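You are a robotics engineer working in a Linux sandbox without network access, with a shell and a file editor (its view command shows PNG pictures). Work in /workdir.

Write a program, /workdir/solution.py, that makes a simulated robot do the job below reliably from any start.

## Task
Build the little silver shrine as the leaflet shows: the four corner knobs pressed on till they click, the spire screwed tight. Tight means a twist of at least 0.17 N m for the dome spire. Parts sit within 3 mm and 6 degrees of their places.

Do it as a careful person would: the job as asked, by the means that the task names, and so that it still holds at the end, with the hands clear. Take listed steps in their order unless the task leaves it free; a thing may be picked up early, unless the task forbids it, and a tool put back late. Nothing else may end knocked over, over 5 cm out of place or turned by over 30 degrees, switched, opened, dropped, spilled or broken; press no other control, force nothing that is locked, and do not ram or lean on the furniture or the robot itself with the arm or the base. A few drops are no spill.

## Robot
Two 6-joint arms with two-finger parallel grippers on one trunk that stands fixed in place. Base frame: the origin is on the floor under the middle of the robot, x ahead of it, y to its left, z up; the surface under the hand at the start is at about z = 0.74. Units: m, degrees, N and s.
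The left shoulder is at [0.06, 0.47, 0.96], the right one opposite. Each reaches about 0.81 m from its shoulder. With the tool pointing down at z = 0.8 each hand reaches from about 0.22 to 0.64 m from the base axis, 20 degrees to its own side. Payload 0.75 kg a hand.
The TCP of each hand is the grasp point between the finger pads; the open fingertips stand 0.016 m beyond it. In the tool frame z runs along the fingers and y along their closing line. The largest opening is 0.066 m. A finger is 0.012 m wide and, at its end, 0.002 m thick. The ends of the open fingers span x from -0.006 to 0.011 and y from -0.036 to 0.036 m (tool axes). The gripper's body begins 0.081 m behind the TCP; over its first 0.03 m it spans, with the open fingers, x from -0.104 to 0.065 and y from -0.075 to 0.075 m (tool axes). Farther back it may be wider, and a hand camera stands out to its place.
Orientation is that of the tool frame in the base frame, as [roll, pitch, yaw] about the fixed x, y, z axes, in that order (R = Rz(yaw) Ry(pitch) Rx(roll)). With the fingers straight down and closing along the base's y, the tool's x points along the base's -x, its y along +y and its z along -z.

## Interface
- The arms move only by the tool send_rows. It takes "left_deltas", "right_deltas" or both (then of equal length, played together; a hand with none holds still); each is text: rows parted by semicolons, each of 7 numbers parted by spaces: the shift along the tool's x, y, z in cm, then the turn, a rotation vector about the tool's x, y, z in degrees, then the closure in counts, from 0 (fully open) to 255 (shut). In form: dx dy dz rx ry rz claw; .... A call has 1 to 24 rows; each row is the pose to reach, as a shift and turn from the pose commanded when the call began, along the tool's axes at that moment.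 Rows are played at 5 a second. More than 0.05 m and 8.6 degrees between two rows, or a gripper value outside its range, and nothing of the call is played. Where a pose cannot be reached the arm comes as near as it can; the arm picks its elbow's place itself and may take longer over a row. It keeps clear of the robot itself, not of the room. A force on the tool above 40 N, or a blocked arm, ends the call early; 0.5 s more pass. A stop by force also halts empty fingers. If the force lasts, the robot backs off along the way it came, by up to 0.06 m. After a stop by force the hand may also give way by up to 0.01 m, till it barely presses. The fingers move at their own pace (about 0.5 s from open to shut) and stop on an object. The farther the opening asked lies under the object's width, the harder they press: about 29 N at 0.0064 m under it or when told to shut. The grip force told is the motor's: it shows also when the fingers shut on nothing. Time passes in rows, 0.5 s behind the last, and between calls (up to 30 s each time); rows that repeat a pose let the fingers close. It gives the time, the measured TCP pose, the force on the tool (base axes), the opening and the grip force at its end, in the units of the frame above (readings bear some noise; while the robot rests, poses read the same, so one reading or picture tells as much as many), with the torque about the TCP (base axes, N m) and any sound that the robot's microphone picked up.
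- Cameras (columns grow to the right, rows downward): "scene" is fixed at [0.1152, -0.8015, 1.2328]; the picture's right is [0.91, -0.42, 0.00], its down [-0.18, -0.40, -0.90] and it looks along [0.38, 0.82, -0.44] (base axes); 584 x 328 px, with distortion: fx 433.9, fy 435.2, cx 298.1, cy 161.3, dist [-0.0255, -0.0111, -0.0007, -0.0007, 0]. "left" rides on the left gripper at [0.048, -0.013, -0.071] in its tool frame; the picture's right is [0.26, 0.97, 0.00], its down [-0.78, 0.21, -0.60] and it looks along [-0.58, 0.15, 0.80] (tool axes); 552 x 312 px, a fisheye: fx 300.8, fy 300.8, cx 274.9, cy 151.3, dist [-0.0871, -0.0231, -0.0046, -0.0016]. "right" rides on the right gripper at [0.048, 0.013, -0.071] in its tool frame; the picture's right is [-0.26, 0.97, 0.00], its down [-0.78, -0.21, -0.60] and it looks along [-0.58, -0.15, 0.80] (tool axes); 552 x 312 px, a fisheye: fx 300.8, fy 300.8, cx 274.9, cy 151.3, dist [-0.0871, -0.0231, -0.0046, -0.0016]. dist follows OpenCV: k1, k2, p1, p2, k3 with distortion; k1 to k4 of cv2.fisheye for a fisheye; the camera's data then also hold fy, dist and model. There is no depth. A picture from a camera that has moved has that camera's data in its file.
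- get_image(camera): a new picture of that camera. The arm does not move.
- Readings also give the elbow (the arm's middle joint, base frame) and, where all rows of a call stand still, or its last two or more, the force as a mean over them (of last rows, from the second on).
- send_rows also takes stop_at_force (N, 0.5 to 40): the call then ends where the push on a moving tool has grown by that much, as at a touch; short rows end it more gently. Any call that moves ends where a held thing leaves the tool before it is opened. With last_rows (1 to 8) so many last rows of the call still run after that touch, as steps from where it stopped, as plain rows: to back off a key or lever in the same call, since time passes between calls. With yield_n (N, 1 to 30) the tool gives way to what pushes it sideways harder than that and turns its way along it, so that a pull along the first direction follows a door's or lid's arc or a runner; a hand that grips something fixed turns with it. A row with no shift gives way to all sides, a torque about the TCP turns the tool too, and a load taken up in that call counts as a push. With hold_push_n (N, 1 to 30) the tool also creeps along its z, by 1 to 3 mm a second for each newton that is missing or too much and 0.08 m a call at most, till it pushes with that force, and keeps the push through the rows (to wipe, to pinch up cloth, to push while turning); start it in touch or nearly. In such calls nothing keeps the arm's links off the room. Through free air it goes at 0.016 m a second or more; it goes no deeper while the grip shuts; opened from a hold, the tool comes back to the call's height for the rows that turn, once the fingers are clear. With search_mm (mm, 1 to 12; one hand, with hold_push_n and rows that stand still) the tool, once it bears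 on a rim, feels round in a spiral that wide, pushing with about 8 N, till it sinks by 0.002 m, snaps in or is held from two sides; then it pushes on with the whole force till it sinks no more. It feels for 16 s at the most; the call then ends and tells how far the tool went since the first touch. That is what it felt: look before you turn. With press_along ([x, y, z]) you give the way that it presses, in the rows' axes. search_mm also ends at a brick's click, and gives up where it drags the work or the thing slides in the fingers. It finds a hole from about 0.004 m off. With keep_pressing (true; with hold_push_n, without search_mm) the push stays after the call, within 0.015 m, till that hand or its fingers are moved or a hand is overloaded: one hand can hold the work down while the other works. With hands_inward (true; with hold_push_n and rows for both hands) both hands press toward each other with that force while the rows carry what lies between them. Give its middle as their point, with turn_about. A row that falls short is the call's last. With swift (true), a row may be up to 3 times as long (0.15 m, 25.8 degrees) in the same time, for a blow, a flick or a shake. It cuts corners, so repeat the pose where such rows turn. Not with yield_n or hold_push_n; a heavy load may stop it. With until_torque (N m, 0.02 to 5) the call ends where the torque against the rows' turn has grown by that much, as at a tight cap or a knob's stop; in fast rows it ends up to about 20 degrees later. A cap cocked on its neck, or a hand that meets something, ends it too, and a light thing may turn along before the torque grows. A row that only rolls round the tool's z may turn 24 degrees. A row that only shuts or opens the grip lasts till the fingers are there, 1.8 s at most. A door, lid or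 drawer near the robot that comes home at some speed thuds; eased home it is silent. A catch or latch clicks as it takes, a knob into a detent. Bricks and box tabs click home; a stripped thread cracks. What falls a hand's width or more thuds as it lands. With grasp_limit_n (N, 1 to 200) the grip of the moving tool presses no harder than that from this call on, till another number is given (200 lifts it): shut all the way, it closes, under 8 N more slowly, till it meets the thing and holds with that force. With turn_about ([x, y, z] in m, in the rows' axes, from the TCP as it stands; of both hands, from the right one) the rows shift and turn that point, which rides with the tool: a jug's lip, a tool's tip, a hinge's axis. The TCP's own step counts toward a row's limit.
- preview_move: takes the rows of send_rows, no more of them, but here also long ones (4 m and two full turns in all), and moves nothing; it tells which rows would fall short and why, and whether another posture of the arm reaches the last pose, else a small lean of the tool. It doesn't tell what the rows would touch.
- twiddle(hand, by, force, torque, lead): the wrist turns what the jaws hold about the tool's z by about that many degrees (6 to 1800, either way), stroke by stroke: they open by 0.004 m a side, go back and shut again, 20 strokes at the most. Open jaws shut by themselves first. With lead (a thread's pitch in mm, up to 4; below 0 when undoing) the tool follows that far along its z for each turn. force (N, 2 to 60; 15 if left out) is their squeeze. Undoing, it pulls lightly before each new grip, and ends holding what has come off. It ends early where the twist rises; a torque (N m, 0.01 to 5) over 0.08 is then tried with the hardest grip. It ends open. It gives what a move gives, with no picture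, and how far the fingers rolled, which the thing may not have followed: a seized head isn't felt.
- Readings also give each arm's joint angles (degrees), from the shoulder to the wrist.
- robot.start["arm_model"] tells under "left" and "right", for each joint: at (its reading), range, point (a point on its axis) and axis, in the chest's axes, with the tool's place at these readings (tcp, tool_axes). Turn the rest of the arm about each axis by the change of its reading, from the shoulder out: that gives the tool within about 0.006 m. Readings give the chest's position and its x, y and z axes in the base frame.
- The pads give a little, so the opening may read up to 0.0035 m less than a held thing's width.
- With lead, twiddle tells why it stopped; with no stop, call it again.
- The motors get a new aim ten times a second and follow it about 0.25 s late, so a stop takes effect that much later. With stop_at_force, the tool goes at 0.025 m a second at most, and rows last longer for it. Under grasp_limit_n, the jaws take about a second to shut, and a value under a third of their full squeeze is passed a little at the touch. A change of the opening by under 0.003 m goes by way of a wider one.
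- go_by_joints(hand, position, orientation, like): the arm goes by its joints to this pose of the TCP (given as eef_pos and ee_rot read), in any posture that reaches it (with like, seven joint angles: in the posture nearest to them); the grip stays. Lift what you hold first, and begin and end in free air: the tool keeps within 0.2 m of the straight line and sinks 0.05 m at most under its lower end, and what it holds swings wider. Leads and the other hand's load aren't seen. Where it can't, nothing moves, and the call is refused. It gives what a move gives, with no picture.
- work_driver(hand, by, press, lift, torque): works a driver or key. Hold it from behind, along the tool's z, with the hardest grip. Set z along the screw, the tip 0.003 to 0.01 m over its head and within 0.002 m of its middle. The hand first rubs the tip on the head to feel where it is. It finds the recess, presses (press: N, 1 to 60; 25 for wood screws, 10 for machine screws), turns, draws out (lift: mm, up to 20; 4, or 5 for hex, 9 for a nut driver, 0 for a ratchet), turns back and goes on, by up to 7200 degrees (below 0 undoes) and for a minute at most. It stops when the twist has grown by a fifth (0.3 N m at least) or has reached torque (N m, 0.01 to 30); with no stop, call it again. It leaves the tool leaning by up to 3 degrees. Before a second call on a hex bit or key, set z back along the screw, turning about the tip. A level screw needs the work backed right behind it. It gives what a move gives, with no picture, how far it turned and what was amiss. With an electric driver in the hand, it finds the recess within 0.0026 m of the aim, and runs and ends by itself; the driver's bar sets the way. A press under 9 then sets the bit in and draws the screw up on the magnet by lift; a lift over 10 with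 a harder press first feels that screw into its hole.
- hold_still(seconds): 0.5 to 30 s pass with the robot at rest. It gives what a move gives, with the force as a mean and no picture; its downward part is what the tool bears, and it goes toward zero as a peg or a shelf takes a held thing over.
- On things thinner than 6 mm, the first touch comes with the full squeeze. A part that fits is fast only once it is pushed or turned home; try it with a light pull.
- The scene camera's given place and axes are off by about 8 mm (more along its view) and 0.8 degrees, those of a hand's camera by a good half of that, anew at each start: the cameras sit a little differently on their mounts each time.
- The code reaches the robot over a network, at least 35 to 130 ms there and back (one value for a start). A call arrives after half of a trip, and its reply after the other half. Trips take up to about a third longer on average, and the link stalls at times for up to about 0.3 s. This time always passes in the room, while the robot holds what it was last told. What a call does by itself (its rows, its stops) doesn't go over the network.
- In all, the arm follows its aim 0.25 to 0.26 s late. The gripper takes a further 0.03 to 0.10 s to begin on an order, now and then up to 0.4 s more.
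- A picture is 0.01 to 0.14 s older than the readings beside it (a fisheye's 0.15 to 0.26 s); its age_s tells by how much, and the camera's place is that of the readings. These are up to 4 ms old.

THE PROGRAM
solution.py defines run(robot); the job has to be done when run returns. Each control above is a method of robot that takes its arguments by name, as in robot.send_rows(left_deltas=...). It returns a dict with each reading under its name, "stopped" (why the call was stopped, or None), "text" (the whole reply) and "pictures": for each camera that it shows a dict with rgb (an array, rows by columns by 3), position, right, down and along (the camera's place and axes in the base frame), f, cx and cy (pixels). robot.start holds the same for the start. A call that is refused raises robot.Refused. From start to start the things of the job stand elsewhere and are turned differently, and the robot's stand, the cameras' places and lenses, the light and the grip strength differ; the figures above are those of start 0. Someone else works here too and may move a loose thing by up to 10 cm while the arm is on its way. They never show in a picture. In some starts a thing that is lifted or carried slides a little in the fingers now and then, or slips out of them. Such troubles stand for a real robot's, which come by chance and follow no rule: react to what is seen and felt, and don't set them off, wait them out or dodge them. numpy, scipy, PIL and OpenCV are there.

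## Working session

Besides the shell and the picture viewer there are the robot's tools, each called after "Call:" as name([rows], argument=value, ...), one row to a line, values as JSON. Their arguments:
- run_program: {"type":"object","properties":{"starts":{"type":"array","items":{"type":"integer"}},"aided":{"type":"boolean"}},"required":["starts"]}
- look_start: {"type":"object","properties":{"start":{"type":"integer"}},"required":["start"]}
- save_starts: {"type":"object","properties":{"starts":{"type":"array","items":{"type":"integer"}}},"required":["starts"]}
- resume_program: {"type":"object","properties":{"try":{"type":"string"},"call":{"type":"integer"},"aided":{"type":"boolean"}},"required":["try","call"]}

Start 0 reads:
time_s: 0.0
left_eef_pos: [0.354, 0.0087, 0.9951]
left_ee_rot: [179.3, -0.5, 179.9]
left_contact_force: [-0.8, 0.3, -1.7]
left_wrist_torque: [-0.02, 0.0, 0.02]
left_gripper_width: 0.0662
left_grasp_force: 0.0
left_joint angles: [57.5, 46.5, 0.0, 29.8, 0.1, 104.6, 57.4]
left_elbow: [0.2002, 0.2521, 1.1205]
right_eef_pos: [0.4185, -0.4129, 1.0759]
right_ee_rot: [-180.0, -0.6, -179.9]
right_contact_force: [-0.1, 1.0, 0.8]
right_wrist_torque: [0.02, -0.01, 0.0]
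right_gripper_width: 0.066
right_grasp_force: 0.0
right_joint angles: [9.0, 1.1, 0.0, 85.6, 0.1, 93.8, 8.9]
right_elbow: [0.1247, -0.4585, 1.2607]
chest position: [-0.0002, -0.0001, 0.96]
chest axes: [[1.0, 0.0, 0.0], [0.0, 1.0, 0.0], [0.0, 0.0, 1.0]]
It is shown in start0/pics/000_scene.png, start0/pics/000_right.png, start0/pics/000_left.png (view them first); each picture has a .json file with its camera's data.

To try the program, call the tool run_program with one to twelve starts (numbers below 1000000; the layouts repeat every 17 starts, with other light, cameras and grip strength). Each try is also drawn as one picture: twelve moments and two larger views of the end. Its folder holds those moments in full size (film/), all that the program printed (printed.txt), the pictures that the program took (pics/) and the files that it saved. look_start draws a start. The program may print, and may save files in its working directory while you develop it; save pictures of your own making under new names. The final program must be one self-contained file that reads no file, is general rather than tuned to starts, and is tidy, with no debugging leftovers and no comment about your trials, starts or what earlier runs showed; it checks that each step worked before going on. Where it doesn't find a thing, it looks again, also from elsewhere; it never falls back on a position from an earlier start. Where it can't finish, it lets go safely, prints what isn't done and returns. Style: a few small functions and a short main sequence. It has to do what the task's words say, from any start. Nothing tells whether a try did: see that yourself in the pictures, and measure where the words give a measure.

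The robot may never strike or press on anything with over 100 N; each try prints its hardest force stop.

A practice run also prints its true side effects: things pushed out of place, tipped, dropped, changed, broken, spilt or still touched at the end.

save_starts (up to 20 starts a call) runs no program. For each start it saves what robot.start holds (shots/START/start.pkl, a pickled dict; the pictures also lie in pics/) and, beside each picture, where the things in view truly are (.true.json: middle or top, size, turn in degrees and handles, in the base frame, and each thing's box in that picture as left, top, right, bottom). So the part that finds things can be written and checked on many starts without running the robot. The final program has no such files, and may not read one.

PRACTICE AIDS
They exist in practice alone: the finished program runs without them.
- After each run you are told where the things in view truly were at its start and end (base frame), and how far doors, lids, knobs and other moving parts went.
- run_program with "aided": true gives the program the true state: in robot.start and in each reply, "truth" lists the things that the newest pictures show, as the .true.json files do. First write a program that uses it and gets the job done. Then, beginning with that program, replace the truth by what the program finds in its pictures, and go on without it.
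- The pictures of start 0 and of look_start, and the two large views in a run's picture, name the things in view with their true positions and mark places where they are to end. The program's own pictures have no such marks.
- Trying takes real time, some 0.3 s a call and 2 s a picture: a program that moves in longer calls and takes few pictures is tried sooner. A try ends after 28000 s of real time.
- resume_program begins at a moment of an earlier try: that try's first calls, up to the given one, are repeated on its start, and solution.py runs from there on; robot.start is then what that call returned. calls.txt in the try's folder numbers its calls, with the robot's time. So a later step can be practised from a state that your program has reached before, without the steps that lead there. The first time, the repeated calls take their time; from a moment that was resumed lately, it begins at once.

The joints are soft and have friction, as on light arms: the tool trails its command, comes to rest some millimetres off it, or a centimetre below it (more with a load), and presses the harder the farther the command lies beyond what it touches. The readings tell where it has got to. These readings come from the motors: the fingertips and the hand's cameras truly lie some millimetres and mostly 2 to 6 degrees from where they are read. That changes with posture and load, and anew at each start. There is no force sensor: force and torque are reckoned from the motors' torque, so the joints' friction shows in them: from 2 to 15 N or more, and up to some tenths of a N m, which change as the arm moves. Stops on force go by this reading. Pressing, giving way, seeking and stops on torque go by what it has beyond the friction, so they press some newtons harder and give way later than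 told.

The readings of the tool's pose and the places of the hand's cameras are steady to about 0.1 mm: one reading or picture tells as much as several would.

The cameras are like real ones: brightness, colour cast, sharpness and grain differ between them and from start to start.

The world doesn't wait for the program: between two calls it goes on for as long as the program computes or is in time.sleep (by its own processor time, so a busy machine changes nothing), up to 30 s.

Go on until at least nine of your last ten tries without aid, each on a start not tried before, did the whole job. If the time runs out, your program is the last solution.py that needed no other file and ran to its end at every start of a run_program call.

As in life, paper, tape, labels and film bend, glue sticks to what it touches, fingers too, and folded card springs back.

```bash
cd /workdir; ls -laR . | head -50; for f in start0/pics/*.json; do echo $f; cat $f; echo; done; nproc; free -g; python3 -V
```

```text
.:
total 16
drwxr-xr-x  4 agent agent 4096 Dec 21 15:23 .
drwxr-xr-x 22 root  root  4096 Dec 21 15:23 ..
drwxr-xr-x  2 agent agent 4096 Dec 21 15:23 pics
drwxr-xr-x  3 agent agent 4096 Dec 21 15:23 start0

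./pics:
total 8
drwxr-xr-x 2 agent agent 4096 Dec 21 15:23 .
drwxr-xr-x 4 agent agent 4096 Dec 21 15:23 ..

./start0:
total 12
drwxr-xr-x 3 agent agent 4096 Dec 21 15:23 .
drwxr-xr-x 4 agent agent 4096 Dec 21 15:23 ..
drwxr-xr-x 2 agent agent 4096 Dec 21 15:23 pics

./start0/pics:
total 780
drwxr-xr-x 2 agent agent   4096 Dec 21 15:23 .
drwxr-xr-x 3 agent agent   4096 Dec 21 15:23 ..
-rw-r--r-- 1 agent agent    277 Jan  1  1970 000_left.json
-rw-r--r-- 1 agent agent 242168 Jan  1  1970 000_left.png
-rw-r--r-- 1 agent agent    279 Jan  1  1970 000_right.json
-rw-r--r-- 1 agent agent 234000 Jan  1  1970 000_right.png
-rw-r--r-- 1 agent agent    279 Jan  1  1970 000_scene.json
-rw-r--r-- 1 agent agent 293300 Jan  1  1970 000_scene.png
start0/pics/000_left.json
{"position": [0.3066, -0.0043, 1.0684], "right": [-0.254, 0.9671, 0.0128], "down": [0.7821, 0.1975, 0.5911], "along": [0.5692, 0.1601, -0.8065], "f": 300.8, "cx": 274.9, "cy": 151.3, "fy": 300.8, "dist": [-0.0871, -0.0231, -0.0046, -0.0016], "model": "fisheye", "age_s": 0.232}
start0/pics/000_right.json
{"position": [0.3703, -0.4004, 1.1476], "right": [0.255, 0.9669, -0.0048], "down": [0.7825, -0.2034, 0.5886], "along": [0.5682, -0.1538, -0.8084], "f": 300.8, "cx": 274.9, "cy": 151.3, "fy": 300.8, "dist": [-0.0871, -0.0231, -0.0046, -0.0016], "model": "fisheye", "age_s": 0.189}
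start0/pics/000_scene.json
{"position": [0.1152, -0.8015, 1.2328], "right": [0.9076, -0.4197, 0.0], "down": [-0.1845, -0.3989, -0.8982], "along": [0.377, 0.8153, -0.4395], "f": 433.9, "cx": 298.1, "cy": 161.3, "fy": 435.2, "dist": [-0.0255, -0.0111, -0.0007, -0.0007, 0], "model": "radial", "age_s": 0.066}
2
               total        used        free      shared  buff/cache   available
Mem:               3           0           3           0           0           3
Swap:              0           0           0
Python 3.13.15
```

View /workdir/start0/pics/000_scene.png

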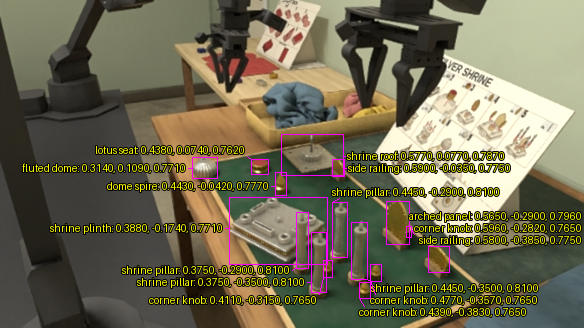

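View /workdir/start0/pics/000_left.png

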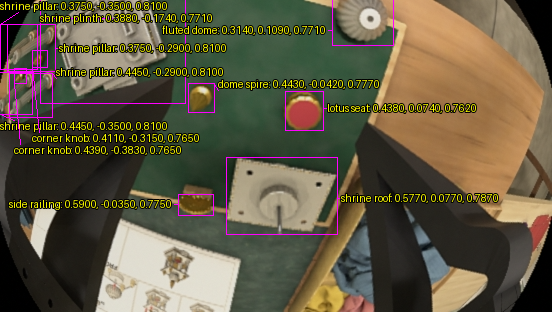

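View /workdir/start0/pics/000_right.png

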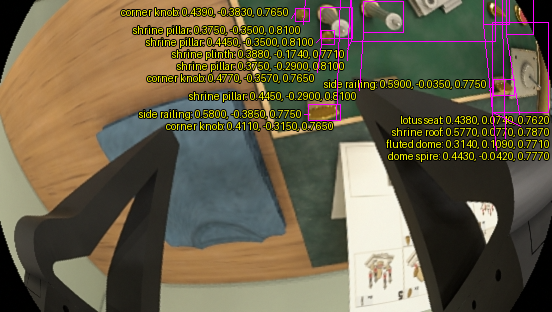

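Call:
save_starts(starts=[0,1,2,3,4,5,6,7,8,9,10,11,12,13,14,15,16])

```text
shots/0: start.pkl, pics/000_scene.true.json, pics/000_right.true.json, pics/000_left.true.json
shots/1: start.pkl, pics/000_scene.true.json, pics/000_right.true.json, pics/000_left.true.json
shots/2: start.pkl, pics/000_scene.true.json, pics/000_right.true.json, pics/000_left.true.json
shots/3: start.pkl, pics/000_scene.true.json, pics/000_right.true.json, pics/000_left.true.json
shots/4: start.pkl, pics/000_scene.true.json, pics/000_right.true.json, pics/000_left.true.json
shots/5: start.pkl, pics/000_scene.true.json, pics/000_right.true.json, pics/000_left.true.json
shots/6: start.pkl, pics/000_scene.true.json, pics/000_right.true.json, pics/000_left.true.json
shots/7: start.pkl, pics/000_scene.true.json, pics/000_right.true.json, pics/000_left.true.json
shots/8: start.pkl, pics/000_scene.true.json, pics/000_right.true.json, pics/000_left.true.json
shots/9: start.pkl, pics/000_scene.true.json, pics/000_right.true.json, pics/000_left.true.json
shots/10: start.pkl, pics/000_scene.true.json, pics/000_right.true.json, pics/000_left.true.json
shots/11: start.pkl, pics/000_scene.true.json, pics/000_right.true.json, pics/000_left.true.json
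shots/12: start.pkl, pics/000_scene.true.json, pics/000_right.true.json, pics/000_left.true.json
shots/13: start.pkl, pics/000_scene.true.json, pics/000_right.true.json, pics/000_left.true.json
shots/14: start.pkl, pics/000_scene.true.json, pics/000_right.true.json, pics/000_left.true.json
shots/15: start.pkl, pics/000_scene.true.json, pics/000_right.true.json, pics/000_left.true.json
shots/16: start.pkl, pics/000_scene.true.json, pics/000_right.true.json, pics/000_left.true.json
```

Call:
look_start(start=1)

```text
time_s: 0.0
left_eef_pos: [0.2871, -0.0341, 0.9682]
left_ee_rot: [179.1, -0.4, 179.9]
left_contact_force: [0.6, -1.1, 1.0]
left_wrist_torque: [0.04, 0.02, 0.0]
left_gripper_width: 0.0659
left_grasp_force: 0.1
left_joint angles: [65.7, 47.0, 0.0, 34.0, 0.1, 100.0, 65.6]
left_elbow: [0.1653, 0.2327, 1.1222]
right_eef_pos: [0.3252, -0.3101, 1.0424]
right_ee_rot: [-179.7, -0.4, -179.9]
right_contact_force: [0.6, -0.4, -1.0]
right_wrist_torque: [-0.02, 0.03, 0.01]
right_gripper_width: 0.0659
right_grasp_force: 0.0
right_joint angles: [31.1, -8.9, 0.0, 103.4, 0.0, 86.0, 30.9]
right_elbow: [0.0708, -0.4642, 1.2665]
chest position: [-0.0, 0.0, 0.9601]
chest axes: [[1.0, 0.0, 0.0], [0.0, 1.0, 0.0], [0.0, 0.0, 1.0]]
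pictures: runs/002_start1/pics/000_scene.png, runs/002_start1/pics/000_right.png, runs/002_start1/pics/000_left.png
```

```bash
cd /workdir; ls shots/0 shots/0/pics; cat shots/0/pics/000_scene.true.json; python3 -c "
import pickle
d=pickle.load(open('shots/0/start.pkl','rb'))
for k,v in d.items():
    if k=='pictures':
        for c,p in v.items(): print(c,{a:(b if a!='rgb' else b.shape) for a,b in p.items()})
    else: print(k,repr(v))
"; pip list 2>/dev/null
```

```text
shots/0:
pics
start.pkl

shots/0/pics:
000_left.json
000_left.png
000_left.true.json
000_right.json
000_right.png
000_right.true.json
000_scene.json
000_scene.png
000_scene.true.json
{"time_s": 0.0, "things": [{"name": "shrine plinth", "centre": [0.388, -0.174, 0.771], "size": [0.14, 0.138, 0.038], "yaw": 116.0, "tilt": 0, "foot_top_z": [0.752, 0.79], "box": [229, 197, 327, 264]}, {"name": "lotus seat", "centre": [0.438, 0.074, 0.762], "size": [0.042, 0.042, 0.02], "yaw": -141.0, "tilt": 0, "foot_top_z": [0.752, 0.772], "box": [251, 159, 268, 174]}, {"name": "arched panel", "centre": [0.565, -0.29, 0.796], "size": [0.058, 0.004, 0.087], "yaw": -90.0, "tilt": 0, "foot_top_z": [0.753, 0.84], "box": [386, 201, 409, 244]}, {"name": "side railing", "centre": [0.58, -0.385, 0.775], "size": [0.044, 0.004, 0.045], "yaw": -90.0, "tilt": 0, "foot_top_z": [0.753, 0.798], "box": [428, 246, 449, 272]}, {"name": "side railing", "centre": [0.59, -0.035, 0.775], "size": [0.044, 0.004, 0.045], "yaw": -90.0, "tilt": 0, "foot_top_z": [0.753, 0.798], "box": [332, 159, 344, 176]}, {"name": "shrine pillar", "centre": [0.375, -0.29, 0.81], "size": [0.019, 0.019, 0.114], "yaw": -90.0, "tilt": 0, "foot_top_z": [0.753, 0.867], "box": [296, 212, 308, 268]}, {"name": "shrine pillar", "centre": [0.375, -0.35, 0.81], "size": [0.019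, 0.019, 0.114], "yaw": -90.0, "tilt": 0, "foot_top_z": [0.753, 0.867], "box": [311, 232, 326, 292]}, {"name": "shrine pillar", "centre": [0.445, -0.29, 0.81], "size": [0.019, 0.019, 0.114], "yaw": -90.0, "tilt": 0, "foot_top_z": [0.753, 0.867], "box": [332, 202, 347, 257]}, {"name": "shrine pillar", "centre": [0.445, -0.35, 0.81], "size": [0.019, 0.019, 0.114], "yaw": -90.0, "tilt": 0, "foot_top_z": [0.753, 0.867], "box": [351, 222, 367, 279]}, {"name": "shrine roof", "centre": [0.577, 0.077, 0.787], "size": [0.132, 0.112, 0.069], "yaw": -91.0, "tilt": 0, "foot_top_z": [0.752, 0.821], "box": [281, 134, 343, 175]}, {"name": "fluted dome", "centre": [0.314, 0.109, 0.771], "size": [0.055, 0.055, 0.038], "yaw": -149.0, "tilt": 0, "foot_top_z": [0.752, 0.79], "box": [192, 157, 217, 178]}, {"name": "corner knob", "centre": [0.477, -0.357, 0.765], "size": [0.016, 0.016, 0.027], "yaw": -80.0, "tilt": 0, "foot_top_z": [0.752, 0.779], "box": [370, 264, 381, 281]}, {"name": "corner knob", "centre": [0.411, -0.315, 0.765], "size": [0.016, 0.016, 0.027], "yaw": -46.0, "tilt": 0, "foot_top_z": [0.752, 0.779], "box": [323, 260, 332, 277]}, {"name": "corner knob", "centre": [0.439, -0.383, 0.765], "size": [0.016, 0.016, 0.027], "yaw": 126.0, "tilt": 0, "foot_top_z": [0.752, 0.779], "box": [359, 282, 370, 298]}, {"name": "corner knob", "centre": [0.596, -0.282, 0.765], "size": [0.016, 0.016, 0.027], "yaw": -18.0, "tilt": 0, "foot_top_z": [0.752, 0.779], "box": [406, 226, 411, 237]}, {"name": "dome spire", "centre": [0.443, -0.042, 0.777], "size": [0.025, 0.025, 0.05], "yaw": -155.0, "tilt": 0, "foot_top_z": [0.752, 0.802], "box": [275, 172, 286, 195]}]}stopped None
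text 'time_s: 0.0\nleft_eef_pos: [0.354, 0.0087, 0.9951]\nleft_ee_rot: [179.3, -0.5, 179.9]\nleft_contact_force: [-0.8, 0.3, -1.7]\nleft_wrist_torque: [-0.02, 0.0, 0.02]\nleft_gripper_width: 0.0662\nleft_grasp_force: 0.0\nleft_joint angles: [57.5, 46.5, 0.0, 29.8, 0.1, 104.6, 57.4]\nleft_elbow: [0.2002, 0.2521, 1.1205]\nright_eef_pos: [0.4185, -0.4129, 1.0759]\nright_ee_rot: [-180.0, -0.6, -179.9]\nright_contact_force: [-0.1, 1.0, 0.8]\nright_wrist_torque: [0.02, -0.01, 0.0]\nright_gripper_width: 0.066\nright_grasp_force: 0.0\nright_joint angles: [9.0, 1.1, 0.0, 85.6, 0.1, 93.8, 8.9]\nright_elbow: [0.1247, -0.4585, 1.2607]\nchest position: [-0.0002, -0.0001, 0.96]\nchest axes: [[1.0, 0.0, 0.0], [0.0, 1.0, 0.0], [0.0, 0.0, 1.0]]'
time_s 0.0
left_eef_pos [0.354, 0.0087, 0.9951]
left_ee_rot [179.3, -0.5, 179.9]
left_contact_force [-0.8, 0.3, -1.7]
left_wrist_torque [-0.02, 0.0, 0.02]
left_gripper_width 0.0662
left_grasp_force 0.0
left_joint angles [57.5, 46.5, 0.0, 29.8, 0.1, 104.6, 57.4]
left_elbow [0.2002, 0.2521, 1.1205]
right_eef_pos [0.4185, -0.4129, 1.0759]
right_ee_rot [-180.0, -0.6, -179.9]
right_contact_force [-0.1, 1.0, 0.8]
right_wrist_torque [0.02, -0.01, 0.0]
right_gripper_width 0.066
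right_grasp_force 0.0
right_joint angles [9.0, 1.1, 0.0, 85.6, 0.1, 93.8, 8.9]
right_elbow [0.1247, -0.4585, 1.2607]
chest position [-0.0002, -0.0001, 0.96]
chest axes [[1.0, 0.0, 0.0], [0.0, 1.0, 0.0], [0.0, 0.0, 1.0]]
scene {'position': array([ 0.1152, -0.8015,  1.2328]), 'right': array([ 0.9076, -0.4197,  0.    ]), 'down': array([-0.1845, -0.3989, -0.8982]), 'along': array([ 0.377 ,  0.8153, -0.4395]), 'f': 433.9, 'cx': 298.1, 'cy': 161.3, 'fy': 435.2, 'dist': array([-0.0255, -0.0111, -0.0007, -0.0007,  0.    ]), 'model': 'radial', 'age_s': 0.066, 'rgb': (328, 584, 3)}
right {'position': array([ 0.3703, -0.4004,  1.1476]), 'right': array([ 0.255 ,  0.9669, -0.0048]), 'down': array([ 0.7825, -0.2034,  0.5886]), 'along': array([ 0.5682, -0.1538, -0.8084]), 'f': 300.8, 'cx': 274.9, 'cy': 151.3, 'fy': 300.8, 'dist': array([-0.0871, -0.0231, -0.0046, -0.0016]), 'model': 'fisheye', 'age_s': 0.189, 'rgb': (312, 552, 3)}
left {'position': array([ 0.3066, -0.0043,  1.0684]), 'right': array([-0.254 ,  0.9671,  0.0128]), 'down': array([0.7821, 0.1975, 0.5911]), 'along': array([ 0.5692,  0.1601, -0.8065]), 'f': 300.8, 'cx': 274.9, 'cy': 151.3, 'fy': 300.8, 'dist': array([-0.0871, -0.0231, -0.0046, -0.0016]), 'model': 'fisheye', 'age_s': 0.232, 'rgb': (312, 552, 3)}
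arm_model {'left': {'at': [57.47, 46.48, 0.0, 29.79, 0.09, 104.61, 57.35], 'range': [[-175.0, 175.0], [-104.0, 70.0], [0.0, 0.0], [2.0, 178.0], [-175.0, 175.0], [-105.0, 126.0], [-175.0, 175.0]], 'point': [[0.06, 0.47, -0.048], [0.06, 0.47, 0.0], [0.06, 0.47, 0.0], [0.199, 0.252, 0.1634], [0.3035, 0.0882, 0.2109], [0.3558, 0.0063, 0.2346], [0.3548, 0.0076, 0.1299]], 'axis': [[0.0, 0.0, -1.0], [0.8431, 0.5378, 0.0], [0.0, 0.0, 0.0], [0.8431, 0.5378, 0.0], [-0.5224, 0.819, -0.2374], [0.8433, 0.5375, -0.0015], [0.0095, -0.0121, 0.9999]], 'slides': [False, False, False, False, False, False, False], 'tcp': [0.3539, 0.0087, 0.0349], 'tool_axes': [[-1.0, 0.0016, 0.0088], [0.0017, 0.9999, 0.0121], [-0.0087, 0.0121, -0.9999]]}, 'right': {'at': [9.04, 1.14, 0.0, 85.63, 0.05, 93.84, 8.92], 'range': [[-175.0, 175.0], [-104.0, 70.0], [0.0, 0.0], [2.0, 178.0], [-175.0, 175.0], [-105.0, 126.0], [-175.0, 175.0]], 'point': [[0.06, -0.47, -0.0481], [0.06, -0.47, 0.0], [0.06, -0.47, 0.0], [0.1247, -0.4597, 0.2988], [0.3219, -0.4283, 0.31], [0.4205, -0.4126, 0.3156], [0.4194, -0.4127, 0.2109]], 'axis': [[0.0, 0.0, 1.0], [-0.1572, 0.9876, 0.0], [0.0, 0.0, 0.0], [-0.1572, 0.9876, 0.0], [0.986, 0.1569, 0.0563], [-0.1572, 0.9876, 0.0009], [-0.0107, -0.0008, -0.9999]], 'slides': [False, False, False, False, False, False, False], 'tcp': [0.4185, -0.4128, 0.1159], 'tool_axes': [[-1.0, -0.0014, 0.0099], [-0.0014, 1.0, -0.0008], [-0.0099, -0.0008, -1.0]]}}
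```

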